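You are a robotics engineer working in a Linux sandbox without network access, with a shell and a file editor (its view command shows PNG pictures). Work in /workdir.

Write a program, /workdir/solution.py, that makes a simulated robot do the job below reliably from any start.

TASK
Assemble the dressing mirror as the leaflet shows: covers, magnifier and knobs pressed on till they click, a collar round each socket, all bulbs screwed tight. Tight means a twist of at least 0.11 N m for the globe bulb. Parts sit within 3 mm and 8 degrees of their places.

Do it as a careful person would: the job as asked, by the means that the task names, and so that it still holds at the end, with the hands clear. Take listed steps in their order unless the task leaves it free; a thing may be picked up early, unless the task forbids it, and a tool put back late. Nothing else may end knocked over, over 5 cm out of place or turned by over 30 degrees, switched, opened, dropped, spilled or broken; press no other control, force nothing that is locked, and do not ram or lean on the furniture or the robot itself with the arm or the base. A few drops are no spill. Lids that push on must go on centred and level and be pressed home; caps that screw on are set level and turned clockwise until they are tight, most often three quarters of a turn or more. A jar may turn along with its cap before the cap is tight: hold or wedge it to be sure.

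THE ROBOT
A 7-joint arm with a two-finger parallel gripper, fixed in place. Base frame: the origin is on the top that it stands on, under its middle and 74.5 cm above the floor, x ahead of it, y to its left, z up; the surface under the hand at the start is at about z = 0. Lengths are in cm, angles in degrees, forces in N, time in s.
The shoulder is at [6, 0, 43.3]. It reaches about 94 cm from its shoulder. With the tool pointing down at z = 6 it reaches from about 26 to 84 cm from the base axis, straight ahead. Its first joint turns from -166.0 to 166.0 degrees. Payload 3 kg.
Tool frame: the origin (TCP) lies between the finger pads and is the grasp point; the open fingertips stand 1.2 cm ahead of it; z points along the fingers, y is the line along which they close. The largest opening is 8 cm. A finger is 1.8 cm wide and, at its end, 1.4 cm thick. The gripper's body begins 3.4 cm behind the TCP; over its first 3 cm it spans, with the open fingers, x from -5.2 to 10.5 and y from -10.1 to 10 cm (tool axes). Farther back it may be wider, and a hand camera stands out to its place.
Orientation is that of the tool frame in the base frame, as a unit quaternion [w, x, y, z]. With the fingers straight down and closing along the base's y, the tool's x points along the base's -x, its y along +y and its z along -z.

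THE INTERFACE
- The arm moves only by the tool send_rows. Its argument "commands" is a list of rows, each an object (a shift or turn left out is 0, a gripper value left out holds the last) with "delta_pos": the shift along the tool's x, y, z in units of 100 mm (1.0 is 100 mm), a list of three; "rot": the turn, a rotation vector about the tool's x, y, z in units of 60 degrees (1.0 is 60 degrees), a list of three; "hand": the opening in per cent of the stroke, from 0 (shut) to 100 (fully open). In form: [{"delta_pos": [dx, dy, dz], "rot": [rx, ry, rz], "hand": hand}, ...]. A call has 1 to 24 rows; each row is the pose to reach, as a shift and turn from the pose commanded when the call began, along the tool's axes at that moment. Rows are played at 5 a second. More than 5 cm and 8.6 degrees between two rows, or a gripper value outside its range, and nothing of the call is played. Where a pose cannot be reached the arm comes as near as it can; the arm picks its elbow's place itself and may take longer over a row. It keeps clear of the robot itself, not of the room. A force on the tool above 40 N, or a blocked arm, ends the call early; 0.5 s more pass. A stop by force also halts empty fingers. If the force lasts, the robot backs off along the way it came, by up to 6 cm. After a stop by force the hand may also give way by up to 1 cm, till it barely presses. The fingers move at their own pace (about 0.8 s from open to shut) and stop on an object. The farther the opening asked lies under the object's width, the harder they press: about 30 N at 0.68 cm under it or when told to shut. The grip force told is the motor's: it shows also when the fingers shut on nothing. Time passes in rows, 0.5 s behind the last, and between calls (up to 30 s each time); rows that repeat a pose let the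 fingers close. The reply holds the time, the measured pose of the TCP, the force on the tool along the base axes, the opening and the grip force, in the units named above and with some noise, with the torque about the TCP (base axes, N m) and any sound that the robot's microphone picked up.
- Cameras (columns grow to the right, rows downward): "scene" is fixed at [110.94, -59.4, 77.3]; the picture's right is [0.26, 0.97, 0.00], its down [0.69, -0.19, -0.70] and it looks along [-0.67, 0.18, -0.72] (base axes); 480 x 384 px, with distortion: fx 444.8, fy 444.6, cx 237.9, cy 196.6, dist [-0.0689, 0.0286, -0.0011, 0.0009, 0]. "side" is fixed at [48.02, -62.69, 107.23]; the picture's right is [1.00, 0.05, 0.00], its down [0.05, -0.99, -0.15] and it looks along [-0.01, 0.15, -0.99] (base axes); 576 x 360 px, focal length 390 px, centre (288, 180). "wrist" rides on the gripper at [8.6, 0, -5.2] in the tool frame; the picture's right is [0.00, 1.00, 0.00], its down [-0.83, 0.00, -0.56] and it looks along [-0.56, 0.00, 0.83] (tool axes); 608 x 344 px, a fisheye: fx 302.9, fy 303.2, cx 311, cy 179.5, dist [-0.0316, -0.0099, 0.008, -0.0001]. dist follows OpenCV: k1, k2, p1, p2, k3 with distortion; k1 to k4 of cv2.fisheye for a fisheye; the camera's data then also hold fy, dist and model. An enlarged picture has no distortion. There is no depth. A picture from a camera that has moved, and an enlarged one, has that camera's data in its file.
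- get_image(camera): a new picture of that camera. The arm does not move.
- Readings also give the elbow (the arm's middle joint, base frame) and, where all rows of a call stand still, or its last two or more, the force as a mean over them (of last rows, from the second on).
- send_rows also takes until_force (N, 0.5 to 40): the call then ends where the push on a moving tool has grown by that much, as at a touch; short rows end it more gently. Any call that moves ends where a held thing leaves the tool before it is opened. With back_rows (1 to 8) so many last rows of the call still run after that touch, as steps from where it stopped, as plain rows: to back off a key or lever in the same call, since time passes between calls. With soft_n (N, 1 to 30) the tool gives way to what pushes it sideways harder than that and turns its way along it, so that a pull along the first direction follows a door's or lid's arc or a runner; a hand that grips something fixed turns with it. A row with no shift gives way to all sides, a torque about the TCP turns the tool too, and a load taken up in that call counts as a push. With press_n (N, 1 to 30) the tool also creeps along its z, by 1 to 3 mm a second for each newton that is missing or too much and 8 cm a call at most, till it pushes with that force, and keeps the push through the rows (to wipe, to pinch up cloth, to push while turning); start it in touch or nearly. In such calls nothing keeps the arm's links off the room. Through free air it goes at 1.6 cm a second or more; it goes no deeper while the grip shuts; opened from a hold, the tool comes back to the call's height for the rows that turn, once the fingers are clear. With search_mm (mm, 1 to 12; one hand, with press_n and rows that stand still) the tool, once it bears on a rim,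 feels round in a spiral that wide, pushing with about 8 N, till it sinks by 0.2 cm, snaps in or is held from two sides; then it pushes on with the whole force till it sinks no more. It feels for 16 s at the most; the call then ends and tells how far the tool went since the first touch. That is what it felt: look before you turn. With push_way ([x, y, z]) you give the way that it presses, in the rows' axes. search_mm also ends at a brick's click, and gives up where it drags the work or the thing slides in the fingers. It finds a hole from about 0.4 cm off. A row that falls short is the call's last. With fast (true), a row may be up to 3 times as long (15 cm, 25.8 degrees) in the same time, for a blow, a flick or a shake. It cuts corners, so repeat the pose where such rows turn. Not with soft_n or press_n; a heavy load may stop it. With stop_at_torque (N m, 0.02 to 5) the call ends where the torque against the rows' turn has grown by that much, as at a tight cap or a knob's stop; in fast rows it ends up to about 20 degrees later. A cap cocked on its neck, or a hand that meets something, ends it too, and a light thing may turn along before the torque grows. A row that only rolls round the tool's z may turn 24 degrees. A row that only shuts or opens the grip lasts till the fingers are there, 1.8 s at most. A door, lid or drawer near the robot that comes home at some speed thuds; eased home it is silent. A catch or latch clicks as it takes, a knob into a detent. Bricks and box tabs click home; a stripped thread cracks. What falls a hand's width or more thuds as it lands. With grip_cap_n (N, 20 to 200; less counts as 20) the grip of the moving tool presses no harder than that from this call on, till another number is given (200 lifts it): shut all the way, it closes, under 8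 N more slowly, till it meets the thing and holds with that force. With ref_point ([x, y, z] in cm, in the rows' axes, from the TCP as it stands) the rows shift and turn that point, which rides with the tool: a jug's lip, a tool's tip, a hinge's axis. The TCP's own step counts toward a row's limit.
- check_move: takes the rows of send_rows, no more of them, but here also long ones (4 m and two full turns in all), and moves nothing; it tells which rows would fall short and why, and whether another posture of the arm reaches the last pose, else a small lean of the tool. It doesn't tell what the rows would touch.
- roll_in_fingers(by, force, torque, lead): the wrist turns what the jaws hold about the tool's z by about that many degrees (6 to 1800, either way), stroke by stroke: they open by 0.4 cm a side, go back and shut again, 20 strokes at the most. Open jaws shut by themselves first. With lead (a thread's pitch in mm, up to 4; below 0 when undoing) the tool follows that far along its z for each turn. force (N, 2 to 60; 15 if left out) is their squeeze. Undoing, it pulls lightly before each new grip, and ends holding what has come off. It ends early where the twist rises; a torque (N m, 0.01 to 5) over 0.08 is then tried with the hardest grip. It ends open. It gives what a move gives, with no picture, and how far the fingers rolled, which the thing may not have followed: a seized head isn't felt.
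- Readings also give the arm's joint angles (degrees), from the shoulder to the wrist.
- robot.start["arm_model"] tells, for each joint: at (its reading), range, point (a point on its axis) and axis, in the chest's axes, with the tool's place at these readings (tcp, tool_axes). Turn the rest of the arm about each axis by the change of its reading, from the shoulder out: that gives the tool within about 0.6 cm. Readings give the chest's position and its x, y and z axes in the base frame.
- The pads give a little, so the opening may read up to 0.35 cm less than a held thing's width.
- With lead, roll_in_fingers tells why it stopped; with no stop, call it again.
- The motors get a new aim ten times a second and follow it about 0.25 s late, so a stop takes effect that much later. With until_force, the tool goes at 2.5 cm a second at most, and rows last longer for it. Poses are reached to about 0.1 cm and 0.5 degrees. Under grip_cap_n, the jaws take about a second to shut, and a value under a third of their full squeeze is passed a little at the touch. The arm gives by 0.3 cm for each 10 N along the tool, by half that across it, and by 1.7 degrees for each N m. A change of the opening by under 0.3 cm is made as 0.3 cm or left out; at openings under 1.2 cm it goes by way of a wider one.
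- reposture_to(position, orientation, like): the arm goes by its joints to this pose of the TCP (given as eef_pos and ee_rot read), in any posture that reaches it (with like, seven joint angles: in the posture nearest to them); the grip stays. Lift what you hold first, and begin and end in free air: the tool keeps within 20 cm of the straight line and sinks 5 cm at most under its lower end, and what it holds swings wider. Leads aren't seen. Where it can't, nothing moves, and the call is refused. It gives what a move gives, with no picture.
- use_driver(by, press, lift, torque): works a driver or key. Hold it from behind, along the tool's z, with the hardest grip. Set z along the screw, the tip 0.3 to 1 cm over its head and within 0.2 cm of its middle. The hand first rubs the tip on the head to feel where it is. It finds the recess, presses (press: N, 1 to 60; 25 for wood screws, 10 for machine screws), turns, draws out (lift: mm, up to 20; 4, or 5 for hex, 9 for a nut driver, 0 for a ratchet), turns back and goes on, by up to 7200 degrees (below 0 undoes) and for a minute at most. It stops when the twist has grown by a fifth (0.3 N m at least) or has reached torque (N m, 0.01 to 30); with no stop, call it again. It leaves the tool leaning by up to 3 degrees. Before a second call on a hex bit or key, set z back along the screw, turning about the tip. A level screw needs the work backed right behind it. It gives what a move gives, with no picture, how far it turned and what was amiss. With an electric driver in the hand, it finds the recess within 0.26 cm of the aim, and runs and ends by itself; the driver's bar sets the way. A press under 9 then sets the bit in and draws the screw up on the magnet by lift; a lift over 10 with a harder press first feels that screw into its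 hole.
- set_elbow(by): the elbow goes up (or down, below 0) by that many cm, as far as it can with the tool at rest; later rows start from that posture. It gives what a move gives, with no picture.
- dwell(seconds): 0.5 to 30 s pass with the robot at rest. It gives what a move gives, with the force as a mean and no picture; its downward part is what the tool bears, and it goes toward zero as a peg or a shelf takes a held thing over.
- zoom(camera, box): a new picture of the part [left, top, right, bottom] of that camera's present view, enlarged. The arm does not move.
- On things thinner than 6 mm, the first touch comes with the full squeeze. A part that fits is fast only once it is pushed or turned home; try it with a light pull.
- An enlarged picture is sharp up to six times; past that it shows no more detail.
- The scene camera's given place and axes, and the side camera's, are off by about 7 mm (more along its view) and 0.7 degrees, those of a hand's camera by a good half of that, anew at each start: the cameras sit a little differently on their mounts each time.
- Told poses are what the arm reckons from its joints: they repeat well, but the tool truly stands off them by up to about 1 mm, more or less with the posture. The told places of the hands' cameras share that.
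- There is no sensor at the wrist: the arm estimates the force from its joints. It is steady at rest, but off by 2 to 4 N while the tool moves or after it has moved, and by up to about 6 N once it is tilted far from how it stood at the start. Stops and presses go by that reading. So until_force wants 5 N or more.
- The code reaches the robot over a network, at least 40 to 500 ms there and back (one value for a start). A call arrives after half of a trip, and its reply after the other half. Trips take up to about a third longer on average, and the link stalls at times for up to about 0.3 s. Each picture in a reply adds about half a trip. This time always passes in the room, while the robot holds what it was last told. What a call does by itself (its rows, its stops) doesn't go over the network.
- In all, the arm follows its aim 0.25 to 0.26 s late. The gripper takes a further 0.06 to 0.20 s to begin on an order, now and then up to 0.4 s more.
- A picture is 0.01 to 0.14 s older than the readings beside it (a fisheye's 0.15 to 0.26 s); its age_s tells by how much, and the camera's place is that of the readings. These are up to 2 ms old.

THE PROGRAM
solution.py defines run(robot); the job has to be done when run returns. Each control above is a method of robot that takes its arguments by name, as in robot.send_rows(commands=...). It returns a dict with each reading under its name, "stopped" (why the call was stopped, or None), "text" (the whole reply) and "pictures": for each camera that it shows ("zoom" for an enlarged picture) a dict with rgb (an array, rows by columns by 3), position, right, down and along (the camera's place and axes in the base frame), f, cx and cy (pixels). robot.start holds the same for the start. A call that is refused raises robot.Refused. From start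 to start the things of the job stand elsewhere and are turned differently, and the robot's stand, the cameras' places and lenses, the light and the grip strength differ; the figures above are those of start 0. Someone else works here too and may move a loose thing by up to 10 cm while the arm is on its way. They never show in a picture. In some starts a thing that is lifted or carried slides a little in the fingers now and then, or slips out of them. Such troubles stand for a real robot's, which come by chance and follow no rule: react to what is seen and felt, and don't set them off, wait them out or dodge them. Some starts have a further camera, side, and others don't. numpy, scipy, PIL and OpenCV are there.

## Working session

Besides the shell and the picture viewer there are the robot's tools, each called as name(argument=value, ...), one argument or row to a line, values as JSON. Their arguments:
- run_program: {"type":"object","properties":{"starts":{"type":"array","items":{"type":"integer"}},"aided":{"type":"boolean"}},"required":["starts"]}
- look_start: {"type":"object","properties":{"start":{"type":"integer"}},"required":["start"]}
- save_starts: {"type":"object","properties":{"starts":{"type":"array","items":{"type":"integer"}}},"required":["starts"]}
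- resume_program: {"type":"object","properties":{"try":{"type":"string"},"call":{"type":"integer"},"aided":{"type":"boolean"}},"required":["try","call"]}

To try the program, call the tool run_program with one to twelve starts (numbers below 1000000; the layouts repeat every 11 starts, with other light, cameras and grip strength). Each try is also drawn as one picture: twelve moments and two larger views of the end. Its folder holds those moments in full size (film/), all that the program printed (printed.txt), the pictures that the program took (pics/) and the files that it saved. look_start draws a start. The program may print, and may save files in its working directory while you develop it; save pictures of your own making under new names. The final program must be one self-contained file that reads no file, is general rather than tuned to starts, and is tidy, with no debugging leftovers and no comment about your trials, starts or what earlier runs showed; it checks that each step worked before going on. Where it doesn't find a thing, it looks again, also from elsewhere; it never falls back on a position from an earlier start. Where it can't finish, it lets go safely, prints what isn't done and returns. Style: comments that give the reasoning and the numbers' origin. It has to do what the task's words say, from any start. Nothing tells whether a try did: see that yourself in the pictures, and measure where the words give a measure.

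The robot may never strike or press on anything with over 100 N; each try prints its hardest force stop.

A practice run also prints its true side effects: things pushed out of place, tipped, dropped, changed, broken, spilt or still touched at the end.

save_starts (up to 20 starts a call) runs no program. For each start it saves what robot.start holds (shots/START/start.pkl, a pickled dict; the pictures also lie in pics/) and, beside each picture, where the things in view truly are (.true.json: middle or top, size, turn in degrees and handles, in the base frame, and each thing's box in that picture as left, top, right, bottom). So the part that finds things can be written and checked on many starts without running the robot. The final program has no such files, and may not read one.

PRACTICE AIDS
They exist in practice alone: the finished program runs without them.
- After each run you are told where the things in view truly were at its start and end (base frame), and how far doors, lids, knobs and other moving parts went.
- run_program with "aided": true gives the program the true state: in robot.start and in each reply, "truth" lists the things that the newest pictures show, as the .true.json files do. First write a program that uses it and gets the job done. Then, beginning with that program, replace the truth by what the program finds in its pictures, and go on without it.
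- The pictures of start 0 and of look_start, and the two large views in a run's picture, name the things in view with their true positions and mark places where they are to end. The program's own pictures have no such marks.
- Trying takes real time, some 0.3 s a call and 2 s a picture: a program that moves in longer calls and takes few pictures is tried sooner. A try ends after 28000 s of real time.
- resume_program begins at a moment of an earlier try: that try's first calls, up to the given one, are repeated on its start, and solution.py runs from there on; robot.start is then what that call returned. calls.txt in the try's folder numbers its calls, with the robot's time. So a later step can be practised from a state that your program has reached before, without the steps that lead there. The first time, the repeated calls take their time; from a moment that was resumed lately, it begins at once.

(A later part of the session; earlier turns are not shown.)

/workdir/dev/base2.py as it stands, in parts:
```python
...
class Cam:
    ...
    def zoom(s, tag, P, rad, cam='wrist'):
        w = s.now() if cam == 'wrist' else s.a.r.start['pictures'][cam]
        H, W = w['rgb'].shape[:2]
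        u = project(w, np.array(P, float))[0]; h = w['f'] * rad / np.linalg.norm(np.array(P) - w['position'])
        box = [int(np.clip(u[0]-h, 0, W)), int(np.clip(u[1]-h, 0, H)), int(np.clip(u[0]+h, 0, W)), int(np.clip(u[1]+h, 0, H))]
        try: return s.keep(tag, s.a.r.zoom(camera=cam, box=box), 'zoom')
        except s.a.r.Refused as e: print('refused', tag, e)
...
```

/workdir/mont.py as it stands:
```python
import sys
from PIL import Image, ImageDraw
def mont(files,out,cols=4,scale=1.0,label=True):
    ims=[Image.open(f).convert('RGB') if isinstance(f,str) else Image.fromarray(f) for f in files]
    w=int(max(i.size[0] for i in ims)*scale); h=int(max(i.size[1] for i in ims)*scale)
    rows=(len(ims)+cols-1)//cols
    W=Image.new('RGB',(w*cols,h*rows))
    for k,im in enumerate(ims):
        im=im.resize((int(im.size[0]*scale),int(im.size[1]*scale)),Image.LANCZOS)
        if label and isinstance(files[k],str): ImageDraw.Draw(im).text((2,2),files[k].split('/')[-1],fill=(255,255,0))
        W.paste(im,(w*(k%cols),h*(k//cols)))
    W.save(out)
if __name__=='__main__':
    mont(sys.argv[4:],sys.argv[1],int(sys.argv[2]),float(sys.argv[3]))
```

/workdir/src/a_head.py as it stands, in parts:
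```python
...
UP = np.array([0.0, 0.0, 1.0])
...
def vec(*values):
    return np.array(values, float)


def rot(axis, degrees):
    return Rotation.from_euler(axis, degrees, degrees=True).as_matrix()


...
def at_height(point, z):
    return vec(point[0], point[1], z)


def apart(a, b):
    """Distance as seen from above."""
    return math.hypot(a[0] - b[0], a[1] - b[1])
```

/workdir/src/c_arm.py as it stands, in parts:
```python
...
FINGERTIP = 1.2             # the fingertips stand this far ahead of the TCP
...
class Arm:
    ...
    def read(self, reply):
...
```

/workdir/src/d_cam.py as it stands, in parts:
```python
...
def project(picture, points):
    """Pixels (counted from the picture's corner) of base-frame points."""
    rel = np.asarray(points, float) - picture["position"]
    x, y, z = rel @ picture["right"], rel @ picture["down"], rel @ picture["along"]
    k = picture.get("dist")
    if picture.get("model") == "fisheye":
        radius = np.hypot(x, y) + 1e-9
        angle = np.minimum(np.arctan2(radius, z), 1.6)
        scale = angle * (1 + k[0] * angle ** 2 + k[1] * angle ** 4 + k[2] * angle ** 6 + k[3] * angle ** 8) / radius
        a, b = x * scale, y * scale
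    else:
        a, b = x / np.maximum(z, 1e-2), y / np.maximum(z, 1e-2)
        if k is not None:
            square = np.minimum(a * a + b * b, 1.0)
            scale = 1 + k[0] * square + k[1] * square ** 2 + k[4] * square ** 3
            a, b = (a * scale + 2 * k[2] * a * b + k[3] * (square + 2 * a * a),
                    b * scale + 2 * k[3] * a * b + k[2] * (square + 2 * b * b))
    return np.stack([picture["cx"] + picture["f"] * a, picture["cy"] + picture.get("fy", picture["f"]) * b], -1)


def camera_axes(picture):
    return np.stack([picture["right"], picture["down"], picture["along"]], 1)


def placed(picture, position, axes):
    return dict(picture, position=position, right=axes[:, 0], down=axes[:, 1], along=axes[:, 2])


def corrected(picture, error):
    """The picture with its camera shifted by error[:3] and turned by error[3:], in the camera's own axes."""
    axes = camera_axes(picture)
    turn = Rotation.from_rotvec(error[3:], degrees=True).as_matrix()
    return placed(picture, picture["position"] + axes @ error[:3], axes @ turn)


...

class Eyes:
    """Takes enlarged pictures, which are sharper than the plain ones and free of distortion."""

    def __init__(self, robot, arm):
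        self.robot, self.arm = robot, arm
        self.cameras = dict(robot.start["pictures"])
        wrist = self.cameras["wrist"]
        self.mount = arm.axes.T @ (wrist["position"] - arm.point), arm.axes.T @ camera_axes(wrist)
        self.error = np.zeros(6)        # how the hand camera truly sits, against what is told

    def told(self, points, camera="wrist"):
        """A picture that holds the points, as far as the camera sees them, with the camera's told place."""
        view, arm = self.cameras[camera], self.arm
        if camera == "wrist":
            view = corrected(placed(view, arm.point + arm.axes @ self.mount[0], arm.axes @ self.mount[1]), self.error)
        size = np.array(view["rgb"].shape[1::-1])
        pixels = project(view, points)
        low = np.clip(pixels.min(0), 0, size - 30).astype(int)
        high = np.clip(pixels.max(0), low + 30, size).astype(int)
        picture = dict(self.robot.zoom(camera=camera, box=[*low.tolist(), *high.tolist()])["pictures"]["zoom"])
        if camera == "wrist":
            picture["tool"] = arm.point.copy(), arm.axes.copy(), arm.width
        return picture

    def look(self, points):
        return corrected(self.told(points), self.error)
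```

View /workdir/pics/v7.png

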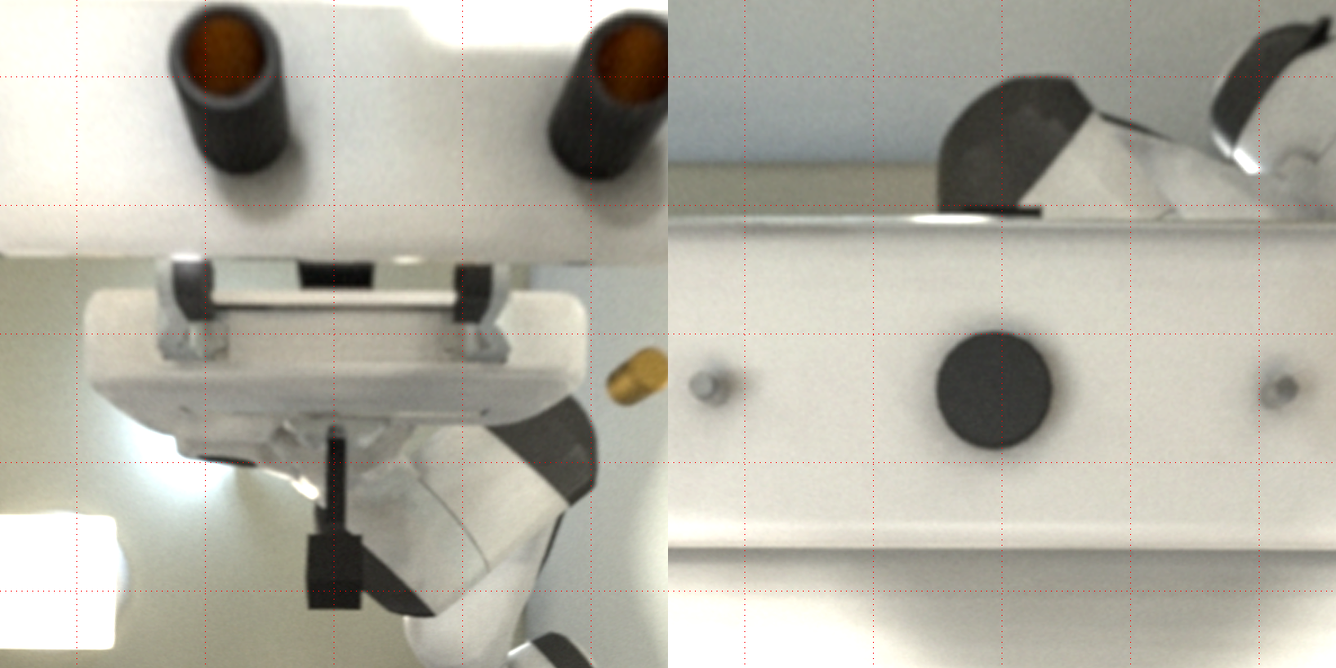

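```bash
cd /workdir && python3 mont.py pics/v8.png 6 0.44 runs/006_start9/pics/*zoom.png; ls runs/005_start9/pics/*zoom.png | wc -l; python3 mont.py pics/v9.png 7 0.36 runs/005_start9/pics/*zoom.png
```

```text
21
```

View /workdir/pics/v8.png

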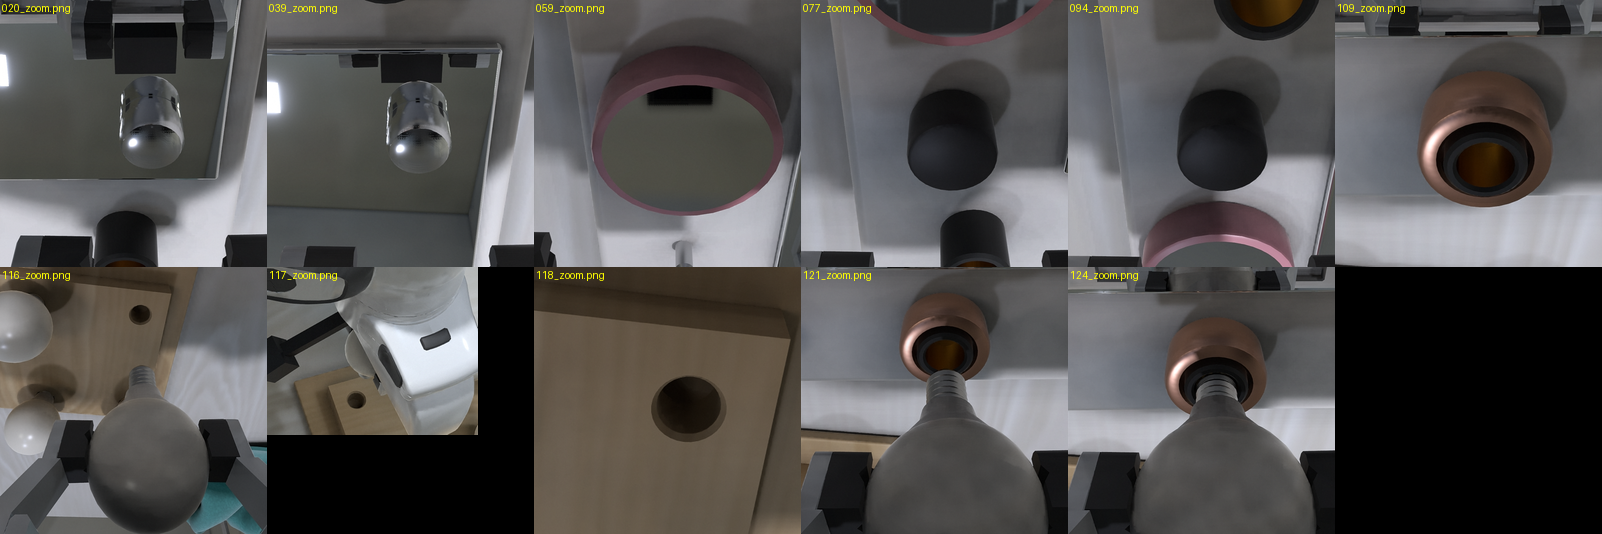

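View /workdir/pics/v9.png

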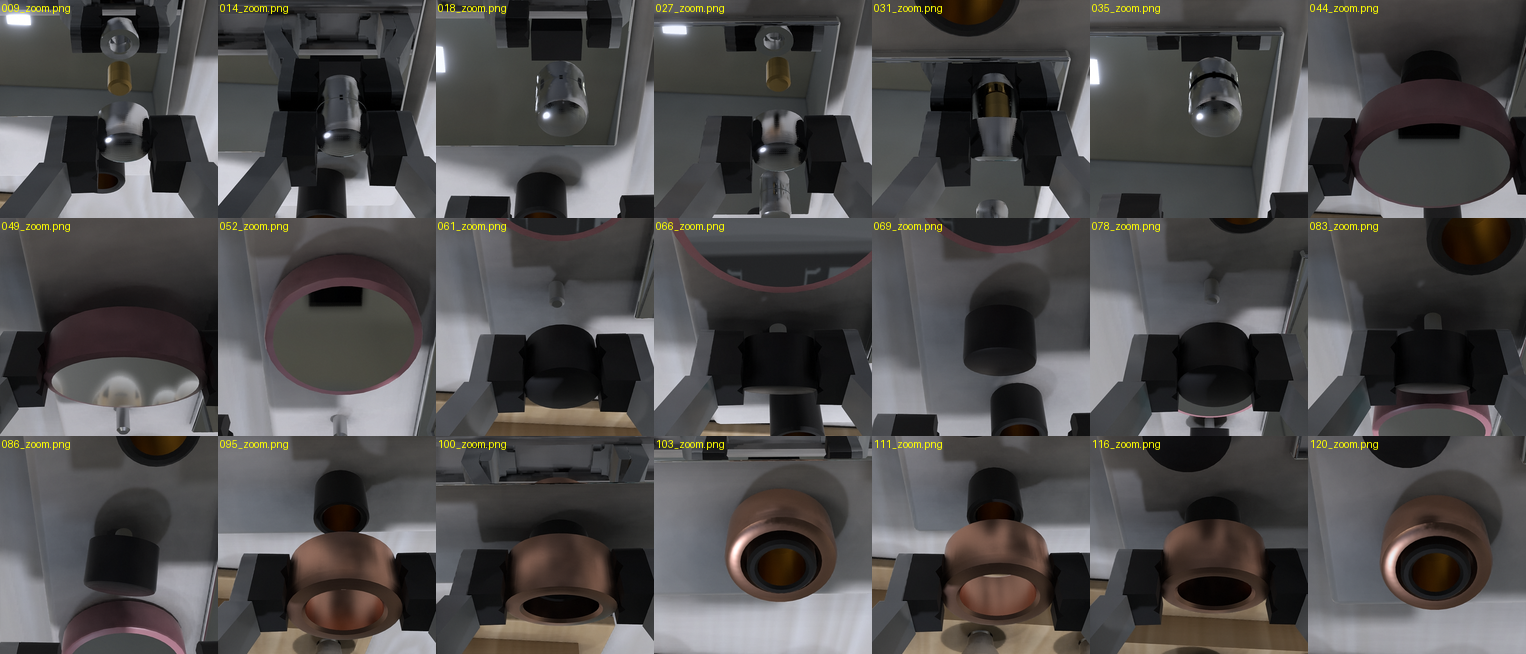

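```bash
cd /workdir && sed -n 1,24p runs/006_start9/printed.txt | cut -c1-230; sed -n 8,22p runs/006_start9/calls.txt | cut -c1-200; tail -12 runs/006_start9/printed.txt | cut -c1-260; ls runs/006_start9 runs/009_start9; tail -12 runs/008_start9/printed.txt | cut -c1-300
```

```text
cover1 at t 5.9 p [14.53, -43.02, 2.26] F [1.1, 1.3, 0.5] T [-0.22, 0.18, -0.01] w 3.04 ff 0.2  
  err [-0.01  0.06  0.  ]
   touch foot z 3.37 seat 3.2
 press8 foot 3.36 t 16.7 p [48.24, -22.11, 4.82] F [-0.7, 0.8, 7.8] T [-0.03, -0.01, 0.02] w 1.68 ff 43.0  
 press15 foot 3.33 t 18.5 p [48.24, -22.14, 4.79] F [-3.5, 2.4, 15.8] T [0.0, 0.01, 0.01] w 1.68 ff 43.0  
 press22 foot 3.22 t 20.3 p [48.22, -22.1, 4.68] F [-4.2, 3.4, 21.5] T [-0.03, 0.09, 0.05] w 1.68 ff 43.1  ['heard: snap']
 open t 21.7 p [48.2, -22.09, 4.67] F [0.4, 0.3, 0.4] T [0.05, 0.0, 0.01] w 2.78 ff 0.1  
  off [-0.09  0.04 -0.83]
cover2 at t 30.2 p [8.99, -42.86, 2.42] F [-0.6, 0.6, -1.7] T [-0.01, 0.02, -0.06] w 3.1 ff 0.0  
  err [0.05 0.01 0.02]
   touch foot z 3.68 seat 3.2
 press8 foot 3.57 t 41.8 p [38.4, -22.79, 5.2] F [-2.7, 3.3, 8.1] T [-0.16, 0.05, 0.01] w 1.68 ff 42.9  
 press15 foot 3.24 t 43.6 p [38.37, -22.84, 4.87] F [-5.7, 5.8, 16.5] T [-0.1, 0.02, 0.06] w 1.68 ff 42.8  
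 press22 foot 3.00 t 45.4 p [38.37, -22.76, 4.63] F [-5.0, 5.6, 18.5] T [-0.13, 0.21, 0.11] w 1.68 ff 42.6  ['heard: snap']
 open t 46.8 p [38.37, -22.76, 4.63] F [1.1, 1.6, -0.6] T [-0.19, 0.18, 0.11] w 2.78 ff 0.1  
  off [ 0.05 -0.04 -0.7 ]
mag at t 53.9 p [22.46, -40.28, 2.58] F [0.2, 0.5, 0.7] T [-0.02, 0.05, 0.06] w 6.18 ff 0.1  
  err [-0.06 -0.04 -0.02]
   touch foot z 2.95 seat 2.8
 press8 foot 2.94 t 64.6 p [44.41, -39.67, 4.73] F [0.0, 4.9, 7.3] T [-0.36, -0.04, 0.03] w 5.08 ff 43.7  
 press15 foot 2.90 t 66.3 p [44.43, -39.68, 4.69] F [-2.3, 7.3, 14.8] T [-0.33, -0.01, 0.03] w 5.08 ff 42.4  
 press22 foot 2.88 t 68.1 p [44.44, -39.69, 4.67] F [-4.7, 9.6, 22.1] T [-0.26, 0.02, 0.04] w 5.08 ff 43.3  
 press30 foot 2.71 t 69.9 p [44.44, -39.62, 4.5] F [-6.6, 11.3, 28.6] T [-0.21, 0.08, 0.1] w 5.08 ff 43.1  ['heard: snap']
 open t 71.9 p [44.4, -39.59, 4.49] F [1.1, 2.7, 0.7] T [-0.27, 0.14, 0.03] w 5.97 ff 0.1  
8 11.8 s send_rows
9 13.4 s send_rows
10 15.0 s send_rows
11 16.7 s send_rows
12 18.5 s send_rows
13 20.3 s send_rows
14 21.7 s send_rows
15 23.7 s send_rows
16 23.8 s zoom
17 27.2 s send_rows
18 28.4 s send_rows
19 30.2 s send_rows
20 31.1 s send_rows
21 32.1 s send_rows
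22 35.3 s send_rows
 press15 foot 2.87 t 116.6 p [38.67, -40.0, 4.39] F [-7.4, 7.6, 14.6] T [-0.22, -0.1, 0.17] w 2.29 ff 42.8  ['heard: snap']
 open t 118.2 p [38.67, -39.99, 4.38] F [-1.3, 0.5, 1.6] T [-0.05, -0.1, 0.13] w 3.39 ff 0.0  
  off [ 0.11 -0.02 -0.52]
collar1 at t 125.3 p [23.48, -31.27, 2.51] F [-0.4, 0.3, 0.1] T [-0.07, 0.0, 0.12] w 4.81 ff 0.1  
  err [ 0.   -0.04 -0.07]
   touch foot z 2.81 seat 2.8
 open t 137.1 p [54.25, -30.33, 4.51] F [-0.4, 1.5, 0.4] T [-0.13, 0.0, 0.02] w 4.58 ff 0.2  
  off [ 0.04 -0.03 -0.02]
bulb at t 145.9 p [69.06, -29.72, 5.83] F [0.9, 1.7, -1.0] T [-0.1, 0.14, 0.06] w 6.0 ff 0.1  
grip t 147.5 p [69.07, -29.72, 5.84] F [1.1, 1.8, -0.7] T [-0.13, 0.14, 0.04] w 4.35 ff 24.2  
lifted t 150.1 p [69.07, -29.79, 13.9] F [-0.9, 0.4, -1.0] T [0.04, -0.07, -0.05] w 4.35 ff 23.3  
touch foot 3.72 t 156.5 p [54.25, -30.29, 8.76] F [2.3, 0.4, -2.4] T [-0.1, 0.05, 0.09] w 4.32 ff 23.2 stopped in row 11: the force on the tool changed by as much as was ask 
runs/006_start9:
calls.txt
film
film.png
pics
printed.txt
shots.pkl
solution.py
42 0.86 -0.6 8.12 -5.2 None None
44 0.98 -0.4 8.12 -3.8 None None
46 1.11 -1.0 8.12 -2.2 None None
48 1.24 -0.8 8.13 -1.0 None None
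50 1.13 -0.3 8.13 0.7 None None
52 1.02 0.5 8.13 2.5 None None
54 0.99 -0.5 8.13 4.1 None None
56 0.89 -0.1 8.13 5.8 None None
58 0.85 1.2 8.13 7.5 None None
60 0.64 0.9 8.14 9.3 None None
open t 298.8 p [54.32, -30.32, 8.13] F [-2.6, 2.2, 0.7] T [-0.28, -0.15, -0.04] w 6.0 ff 0.0  
76.36479878425598ls: cannot access 'runs/009_start9': No such file or directory
```

```bash
cd /workdir && cat > src/b_parts.py <<'E'


# ------------------------------------------------------------------------------------------ the parts
# All sizes are measured on hand-camera pictures of the kit.

# Weights on the logarithms of red, green and blue. Those that sum to zero are blind to shadows.
DARK = ((-0.33, -0.33, -0.33),)
RED = ((2.0, -2.0, 0.0),)
PINK = ((1.0, -2.0, 1.0),)
YELLOW = ((2.0, 0.0, -2.0),)
ANY_COLOUR = ((0.6, 0.6, 0.6), (3.0, 0.0, -3.0))


@dataclass(frozen=True)
class Contour:
    """The outline of a turned shape, given as rings (height over the foot, radius)."""
    rings: tuple
    tint: tuple
    sign: int = 1           # 1: the inside has more of the tint, -1: less, 0: either


class Kind:
    """A shape to look for: its outline first, then any rim inside it."""

    def __init__(self, name, *contours):
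        self.name, self.contours = name, contours
        self.height = contours[0].rings[-1][0]
        self.waist, self.radius = max(contours[0].rings, key=lambda ring: ring[1])


GLOBE, GLOBE_HEIGHT = 2.25, 5.05        # a bulb's radius, and its middle over its foot
GLOBE_RINGS = tuple((GLOBE_HEIGHT + GLOBE * math.sin(a), GLOBE * math.cos(a)) for a in np.radians(range(-60, 91, 10)))

COVER = Kind("cover", Contour(((0.0, 0.9), (0.7, 0.9), (1.1, 0.82), (1.2, 0.66)), ANY_COLOUR, 0))
MAGNIFIER = Kind("magnifier", Contour(((0.0, 2.6), (1.15, 2.6), (1.3, 2.52)), PINK), Contour(((1.3, 2.3),), PINK, -1))
KNOB = Kind("knob", Contour(((0.0, 1.2), (1.35, 1.2), (1.5, 1.12)), DARK))
COLLAR = Kind("collar", Contour(((0.0, 1.8), (1.35, 1.8), (1.6, 1.66)), RED), Contour(((1.6, 1.3),), ANY_COLOUR, 0))
BULB = Kind("bulb", Contour(GLOBE_RINGS, ANY_COLOUR, 0))
BARE_BULB = Kind("bulb", *BULB.contours, Contour(((0.0, 0.6), (1.4, 0.7)), ANY_COLOUR, 0))      # its thread shows
SOCKET = Kind("socket", Contour(((0.0, 1.1), (1.65, 1.1), (1.8, 0.95)), DARK))
MOUTH = Kind("socket's mouth", Contour(((1.75, 0.8),), YELLOW))
BOSS = Kind("boss", Contour(((0.0, 1.2), (0.6, 1.2)), DARK))
STUD = Kind("stud", Contour(((-0.5, 0.37), (-0.42, 0.45), (0.42, 0.45), (0.5, 0.37)), YELLOW))  # with its mirror image
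SHAFT = Kind("shaft", Contour(((0.0, 0.3), (0.9, 0.3)), ANY_COLOUR, 0))

TABLE_TOP, BOARD_TOP, TRAY_TOP, FRAME_TOP, GLASS_TOP = 0.0, 0.8, 2.6, 2.8, 3.2

# Where the parts' feet belong, from the frame's middle; its y points from the boss to the studs.
STUDS = ((-5.0, 8.6, GLASS_TOP), (5.0, 8.6, GLASS_TOP))
BOSSES = ((0.0, -8.6, FRAME_TOP),)
SHAFTS = ((-5.8, -8.6, FRAME_TOP), (5.8, -8.6, FRAME_TOP))
SOCKETS = tuple((x, y, FRAME_TOP) for x in (-10.5, 10.5) for y in (7.8, 0.0, -7.8))

# The leaflet's order: each kind of part, what it goes onto, and where.
STEPS = {COVER: (STUD, STUDS), MAGNIFIER: (BOSS, BOSSES), KNOB: (SHAFT, SHAFTS),
         COLLAR: (SOCKET, SOCKETS[::-1]), BULB: (SOCKET, SOCKETS)}


@dataclass(eq=False)
class Part:
    kind: Kind
    foot: np.ndarray
    fit: float = 1.0        # how well its outline matched
E
cat > src/e_see.py <<'E'


# ------------------------------------------------------------------------------------------ outlines

FAINT = 0.1         # a step in the tint's logarithm that counts as half an edge; grain stays well under it


def unit(vectors):
    return vectors / np.maximum(np.linalg.norm(vectors, axis=-1, keepdims=True), 1e-9)


def outline(picture, rings, feet, axes, count):
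    """For a turned shape at each of `feet`: `count` pixels round its outline, and the outward normals there."""
    heights, radii = np.array(rings, np.float32).T
    middle, axes = heights.mean(), axes.astype(np.float32).reshape(-1, 1, 3)
    rays = (feet[:, None] + middle * axes - picture["position"]).astype(np.float32)
    distance = np.linalg.norm(rays, axis=-1, keepdims=True)
    rays /= distance
    right = unit(np.cross(picture["down"].astype(np.float32), rays))
    angles = (np.arange(count, dtype=np.float32)[:, None] + 0.5) * 2 * np.pi / count
    square = np.cos(angles) * right + np.sin(angles) * np.cross(rays, right)

    def extents(normals):
        along = (normals * axes).sum(-1, keepdims=True)
        return along, (heights - middle) * along + radii * np.sqrt(np.maximum(1 - along ** 2, 0))

    # Each outline point is where a plane through the camera touches the shape.
    normals = unit(square - rays * extents(square)[1].max(-1, keepdims=True) / distance)
    along, extent = extents(normals)
    ring = extent.argmax(-1)[..., None]
    points = feet[:, None] + heights[ring] * axes + radii[ring] * unit(normals - along * axes)
    return project(picture, points), unit(normals @ camera_axes(picture)[:, :2].astype(np.float32))


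def edges(picture, tint, blur):
    """The tint's gradients, scaled so that a clear edge counts nearly 1 on its crest whatever its contrast."""
    known = picture.setdefault("edges", {})
    if (tint, blur) not in known:
        logs = np.log(picture["rgb"].astype(np.float32) + 5.0) @ np.array(tint, np.float32).T
        logs = cv2.GaussianBlur(logs, (0, 0), blur) * (blur * math.sqrt(2 * math.pi) / 8)
        steps = np.dstack([cv2.Sobel(logs, -1, 1, 0), cv2.Sobel(logs, -1, 0, 1)])
        reach = 2 * round(2 * blur) + 1
        crest = cv2.dilate(np.linalg.norm(steps, axis=2), np.ones((reach, reach), np.uint8))
        known[tint, blur] = steps / (crest[..., None] + FAINT)
    return known[tint, blur]


def match(picture, kind, feet, blur, axes=UP, count=48):
    """How well the kind's outlines lie on the picture's edges at each of `feet`, up to 1; `blur` is in cm."""
    scale = picture["f"] / max((feet.mean(0) - picture["position"]) @ picture["along"], 5.0)
    blur = max(round(2 * blur * scale) / 2, 1.0)
    total = 0.0
    for contour in kind.contours:
        pixels, normals = outline(picture, contour.rings, feet, axes, count)
        steps = cv2.remap(edges(picture, contour.tint, blur), (pixels - 0.5).astype(np.float32), None, cv2.INTER_LINEAR)
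        dx, dy = np.split(steps, 2, axis=-1)
        nx, ny = normals[..., :1], normals[..., 1:]
        across, along = dx * nx + dy * ny, np.linalg.norm(dx * ny - dy * nx, axis=-1)
        across = -contour.sign * across[..., 0] if contour.sign else np.linalg.norm(across, axis=-1)
        total += (across - along).mean(1)
    return total / len(kind.contours)


def grid(middle, half, step):
    offsets = step * np.arange(-math.ceil(half / step), math.ceil(half / step) + 1)
    x, y = np.meshgrid(offsets, offsets)
    return middle + np.stack([x, y, np.zeros_like(x)], -1)


def fit_map(picture, kind, feet, blur):
    """`match` over a large grid, piece by piece and only where the picture shows something."""
    flat = feet.reshape(-1, 3)
    fits = np.zeros(len(flat), np.float32)
    shown = np.flatnonzero(in_view(picture, flat + kind.waist * UP))
    for first in range(0, len(shown), 6000):
        some = shown[first:first + 6000]
        fits[some] = match(picture, kind, flat[some], blur, count=20)
    return fits.reshape(feet.shape[:2])


def locate(picture, kind, near, half):
    """The upright part of that kind that fits best within `half` of the foot `near`, at its height."""
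    for step, blur in ((0.12, 0.1), (0.04, 0.04), (0.0125, 0.02)):
        feet = grid(near, half, step).reshape(-1, 3)
        fits = match(picture, kind, feet, blur)
        near, half = feet[fits.argmax()], 2 * step
    return Part(kind, near, float(fits.max()))


def refine(picture, kind, poses, spread, leash=0.02):
    """The numbers, within about `spread` of zero, whose `poses` (feet and axes) fit best, and that fit.

    One picture tells depth only by size, so `leash` keeps near zero whatever the picture leaves open.
    """
    random, best = np.random.default_rng(0), np.zeros(len(spread))
    for share, blur in ((0.6, 0.12), (0.3, 0.08), (0.15, 0.05), (0.08, 0.03), (0.04, 0.02), (0.02, 0.02)):
        tries = np.vstack([best, best + share * spread * random.normal(size=(2500, len(spread)))])
        feet, axes = poses(tries)
        fits = match(picture, kind, feet, blur, axes)
        winner = np.argmax(fits - leash * np.linalg.norm(tries / spread, axis=1))
        best = tries[winner]
    return best, float(fits[winner])


def grey_top(picture, part):
    """Wood, brass and the cloth differ by over 0.5 in log(red / blue); a camera's colour cast is about 0.1."""
    column, row = project(picture, part.foot + part.kind.height * UP)
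    red, _, blue = cv2.getRectSubPix(picture["rgb"], (5, 5), (float(column), float(row))).mean((0, 1)) + 5.0
    return abs(math.log(red / blue)) < 0.35


def hides(picture, one, other):
    """Whether the two parts cover much the same spot of the picture."""
    first, second = (unit(part.foot + (part.kind.waist + part.kind.height) / 2 * UP - picture["position"])
                     for part in (one, other))
    gap = np.linalg.norm(first - second) * np.linalg.norm(one.foot - picture["position"])
    return gap < 0.8 * (one.kind.radius + other.kind.radius)
E
python3 - <<'E'
s=open('/workdir/src/d_cam.py').read()
s=s.replace('''def camera_axes(picture):''','''def in_view(picture, points):
    pixels = project(picture, points)
    return ((pixels > 0) & (pixels < picture["rgb"].shape[1::-1])).all(-1)


def camera_axes(picture):''')
i=s.index('class Eyes')
s=s[:i]+'''class Eyes:
    """The hand camera. Its enlarged pictures are sharper than the plain ones and free of distortion."""

    def __init__(self, robot, arm):
        self.robot, self.arm = robot, arm
        self.lens = robot.start["pictures"]["wrist"]
        self.mount = arm.axes.T @ (self.lens["position"] - arm.point), arm.axes.T @ camera_axes(self.lens)
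        self.error = np.zeros(6)        # how the camera truly sits, against what is told

    def view(self):
        """The camera's data for the plain picture that it would take now."""
        arm = self.arm
        return corrected(placed(self.lens, arm.point + arm.axes @ self.mount[0], arm.axes @ self.mount[1]), self.error)

    def told(self, points):
        """A picture that holds the points, as far as the camera sees them, with the camera's told place."""
        size = np.array(self.lens["rgb"].shape[1::-1])
        pixels = project(self.view(), points)
        low = np.clip(pixels.min(0), 0, size - 30).astype(int)
        high = np.clip(pixels.max(0), low + 30, size).astype(int)
        return dict(self.robot.zoom(camera="wrist", box=[*low.tolist(), *high.tolist()])["pictures"]["zoom"])

    def look(self, points):
        return corrected(self.told(points), self.error)
'''
open('/workdir/src/d_cam.py','w').write(s)
E
cat > src/f_room.py <<'E'


# ------------------------------------------------------------------------------------------ the frame

class Frame:
    """Where the mirror's frame lies, and what is fitted to it."""

    HALF = vec(13.5, 11.75)

    def __init__(self, place=(0.0, 0.0, 0.0)):
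        self.place = np.array(place, float)     # x, y and yaw
        self.fitted = set()                     # pairs of a kind and a seat

    @property
    def yaw(self):
        return self.place[2]

    def point(self, local):
        return at_height(self.place, 0.0) + np.asarray(local, float) @ rot("z", self.yaw).T

    def local(self, points):
        return (points - at_height(self.place, 0.0)) @ rot("z", self.yaw)

    def top(self, points, margin=0.0):
        """The height of the frame or its glass under the points; 0 beside it."""
        local = self.local(points)[..., :2]
        on_frame = (np.abs(local) < self.HALF + margin).all(-1)
        on_glass = (np.abs(local - (0.0, 3.0)) < vec(7.5, 8.0) + margin).all(-1)
        return np.where(on_glass, GLASS_TOP, np.where(on_frame, FRAME_TOP, 0.0))

    def features(self):
        """Pairs of a kind and a seat for all that stands on the frame."""
        pegs = {(peg, seat) for peg, seats in STEPS.values() for seat in seats}
        return sorted(pegs | self.fitted, key=lambda feature: (feature[0].name, feature[1]))

    def landmarks(self):
        """The features that show the frame's place clearly. Collars sit loosely, so their sockets' mouths count."""
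        marks = [(STUD, seat) for seat in STUDS if (COVER, seat) not in self.fitted]
        marks += [(MAGNIFIER if (MAGNIFIER, seat) in self.fitted else BOSS, seat) for seat in BOSSES]
        marks += [(KNOB, seat) for seat in SHAFTS if (KNOB, seat) in self.fitted]
        for seat in SOCKETS:
            marks.append((BULB if (BULB, seat) in self.fitted else MOUTH if (COLLAR, seat) in self.fitted else SOCKET, seat))
        return marks

    def search(self, picture, middle, half, step=0.4):
        """The place within `half` of `middle` at which the landmarks fit the picture best, and their mean fit."""
        marks = [(kind, seat) for kind, seat in self.landmarks() if kind is not STUD]
        rim = math.ceil(15.0 / step)
        feet = grid(at_height(middle, FRAME_TOP), half + rim * step, step)
        size = len(feet) - 2 * rim
        maps = {kind: cv2.dilate(fit_map(picture, kind, feet, step / 2), np.ones((3, 3), np.uint8)) for kind, _ in marks}
        best = 0.0, self.place
        for yaw in range(0, 360, 2):
            shifts = np.round(np.array([seat for _, seat in marks]) @ rot("z", yaw).T / step).astype(int) + rim
            fits = sum(maps[kind][y:y + size, x:x + size] for (kind, _), (x, y, _) in zip(marks, shifts)) / len(marks)
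            row, column = np.unravel_index(fits.argmax(), fits.shape)
            if fits[row, column] > best[0]:
                best = float(fits[row, column]), vec(*feet[rim + row, rim + column, :2], yaw)
        return best

    def adjust(self, pictures, error, half, calibrate=False):
        """Fits the frame's place, and with `calibrate` the camera's error, to the landmarks in told pictures.

        Returns the camera's error and the number of sightings that agree with the result.
        """
        sightings = []
        for told in pictures:
            picture = corrected(told, error)
            for kind, seat in self.landmarks():
                middle = UP * (kind.waist + kind.height) / 2
                if in_view(picture, self.point(seat) + middle):
                    mark = locate(picture, kind, self.point(seat), half)
                    if mark.fit > 0.42:
                        sightings.append((told, seat + middle, project(picture, mark.foot + middle)))
        if len(sightings) < 2:
            return error, 0

        def misses(values):
            """In milliradians, which is about what a sighting is good to."""
            frame, camera = Frame(values[:3]), values[3:] if calibrate else error
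            return np.array([(project(corrected(told, camera), frame.point(local)) - pixel) * 1000.0 / told["f"]
                             for told, local, pixel in sightings])

        def costs(values):
            # The camera's mount is good to about 0.4 cm and 0.4 degrees; the frame's yaw to about half a degree.
            return np.concatenate([misses(values).ravel(), values[3:] / 0.4, [(values[2] - self.yaw) / 0.5]])

        first = np.concatenate([self.place, error if calibrate else []])
        values = least_squares(costs, first, loss="soft_l1", f_scale=1.5).x
        agreeing = int((np.linalg.norm(misses(values), axis=1) < 8.0).sum())
        if agreeing >= 2:
            self.place = values[:3]
        return (values[3:] if calibrate else error), agreeing


# ------------------------------------------------------------------------------------------ room to move

def sheet(x, y, z):
    """Points at most 0.8 cm apart on a rectangle; x and y are ranges."""
    xs, ys = (np.linspace(low, high, math.ceil((high - low) / 0.8) + 1) for low, high in (x, y))
    return np.array([[a, b, z] for a in xs for b in ys])


# The hand's underside in the tool's axes, as it shows in the mirror: its body, a box on one side and the camera
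# on the other. The wrist above it only matters beside tall things.
HAND = np.vstack([sheet((-2.2, 2.2), (-10.1, 10.1), -3.4), sheet((-5.2, -2.2), (-1.6, 1.6), -3.4),
                  sheet((7.0, 10.5), (-1.4, 1.4), -4.4), sheet((-3.2, 3.2), (-10.1, 10.1), -5.0)[::3],
                  sheet((-9.0, 9.0), (-9.0, 9.0), -14.0)[::7]])


def hand_points(opening):
    """A finger is 1.4 cm thick at its tip and 2.7 cm at its root."""
    finger = np.vstack([sheet((-0.9, 0.9), (opening / 2, opening / 2 + thickness), z)
                        for thickness, z in ((1.4, FINGERTIP), (1.8, 0.0), (2.3, -1.2), (2.7, -2.4))])
    return np.vstack([HAND, finger, finger * (1.0, -1.0, 1.0)])


class Room:
    """How high things stand around the frame."""

    def __init__(self, frame):
        self.frame = frame
        self.backdrop = Frame(frame.place)      # the leaflet stays where it is when the frame is moved
        self.loose = []                         # parts that are still to be fitted
        self.holes = []                         # where bulbs stand or stood in the tray

    def fixed(self):
        return [Part(kind, self.frame.point(seat)) for kind, seat in self.frame.features()]

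    def ground(self, points):
        """The height at which a loose part would most likely stand."""
        return np.maximum(self.frame.top(points), BOARD_TOP)

    def heights(self, points, margin, without=None):
        """The top of what stands within `margin` of each point, leaving out what stands at `without`."""
        heights = self.frame.top(points, margin)
        for hole in self.holes:
            heights = np.maximum(heights, TRAY_TOP * (np.hypot(*(points - hole)[:, :2].T) < 6.0 + margin))
        for part in self.loose + self.fixed():
            if without is None or apart(part.foot, without) > 1.0:
                out = np.maximum(np.hypot(*(points - part.foot)[:, :2].T) - margin, 0.0)
                top = part.foot[2] + part.kind.height
                if part.kind is BULB:
                    top = top - GLOBE + np.sqrt(np.maximum(GLOBE ** 2 - out ** 2, 0.0))
                heights = np.maximum(heights, top * (out < part.kind.radius))
        # The leaflet is 26 cm high and leans back by 30 degrees from about 8 cm behind the frame.
        x, y, _ = self.backdrop.local(points).T
        leaflet = np.clip((y + margin - Frame.HALF[1] - 7.5) * math.sqrt(3.0), 0.0, 27.0) * (np.abs(x) < 25.0) * (y < 42.0)
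        stand = 10.0 * (points[:, 0] < 16.5 + margin) * (np.abs(points[:, 1] - 5.0) < 17.5 + margin)
        return np.maximum(heights, np.maximum(leaflet, stand))

    def clearance(self, pose, shape, margin, without=None):
        """By how much the points `shape`, which ride with the tool, stay above everything."""
        points = pose.point + shape @ pose.axes.T
        return float((points[:, 2] - self.heights(points, margin, without)).min())
E
```

```text
(no output)
```

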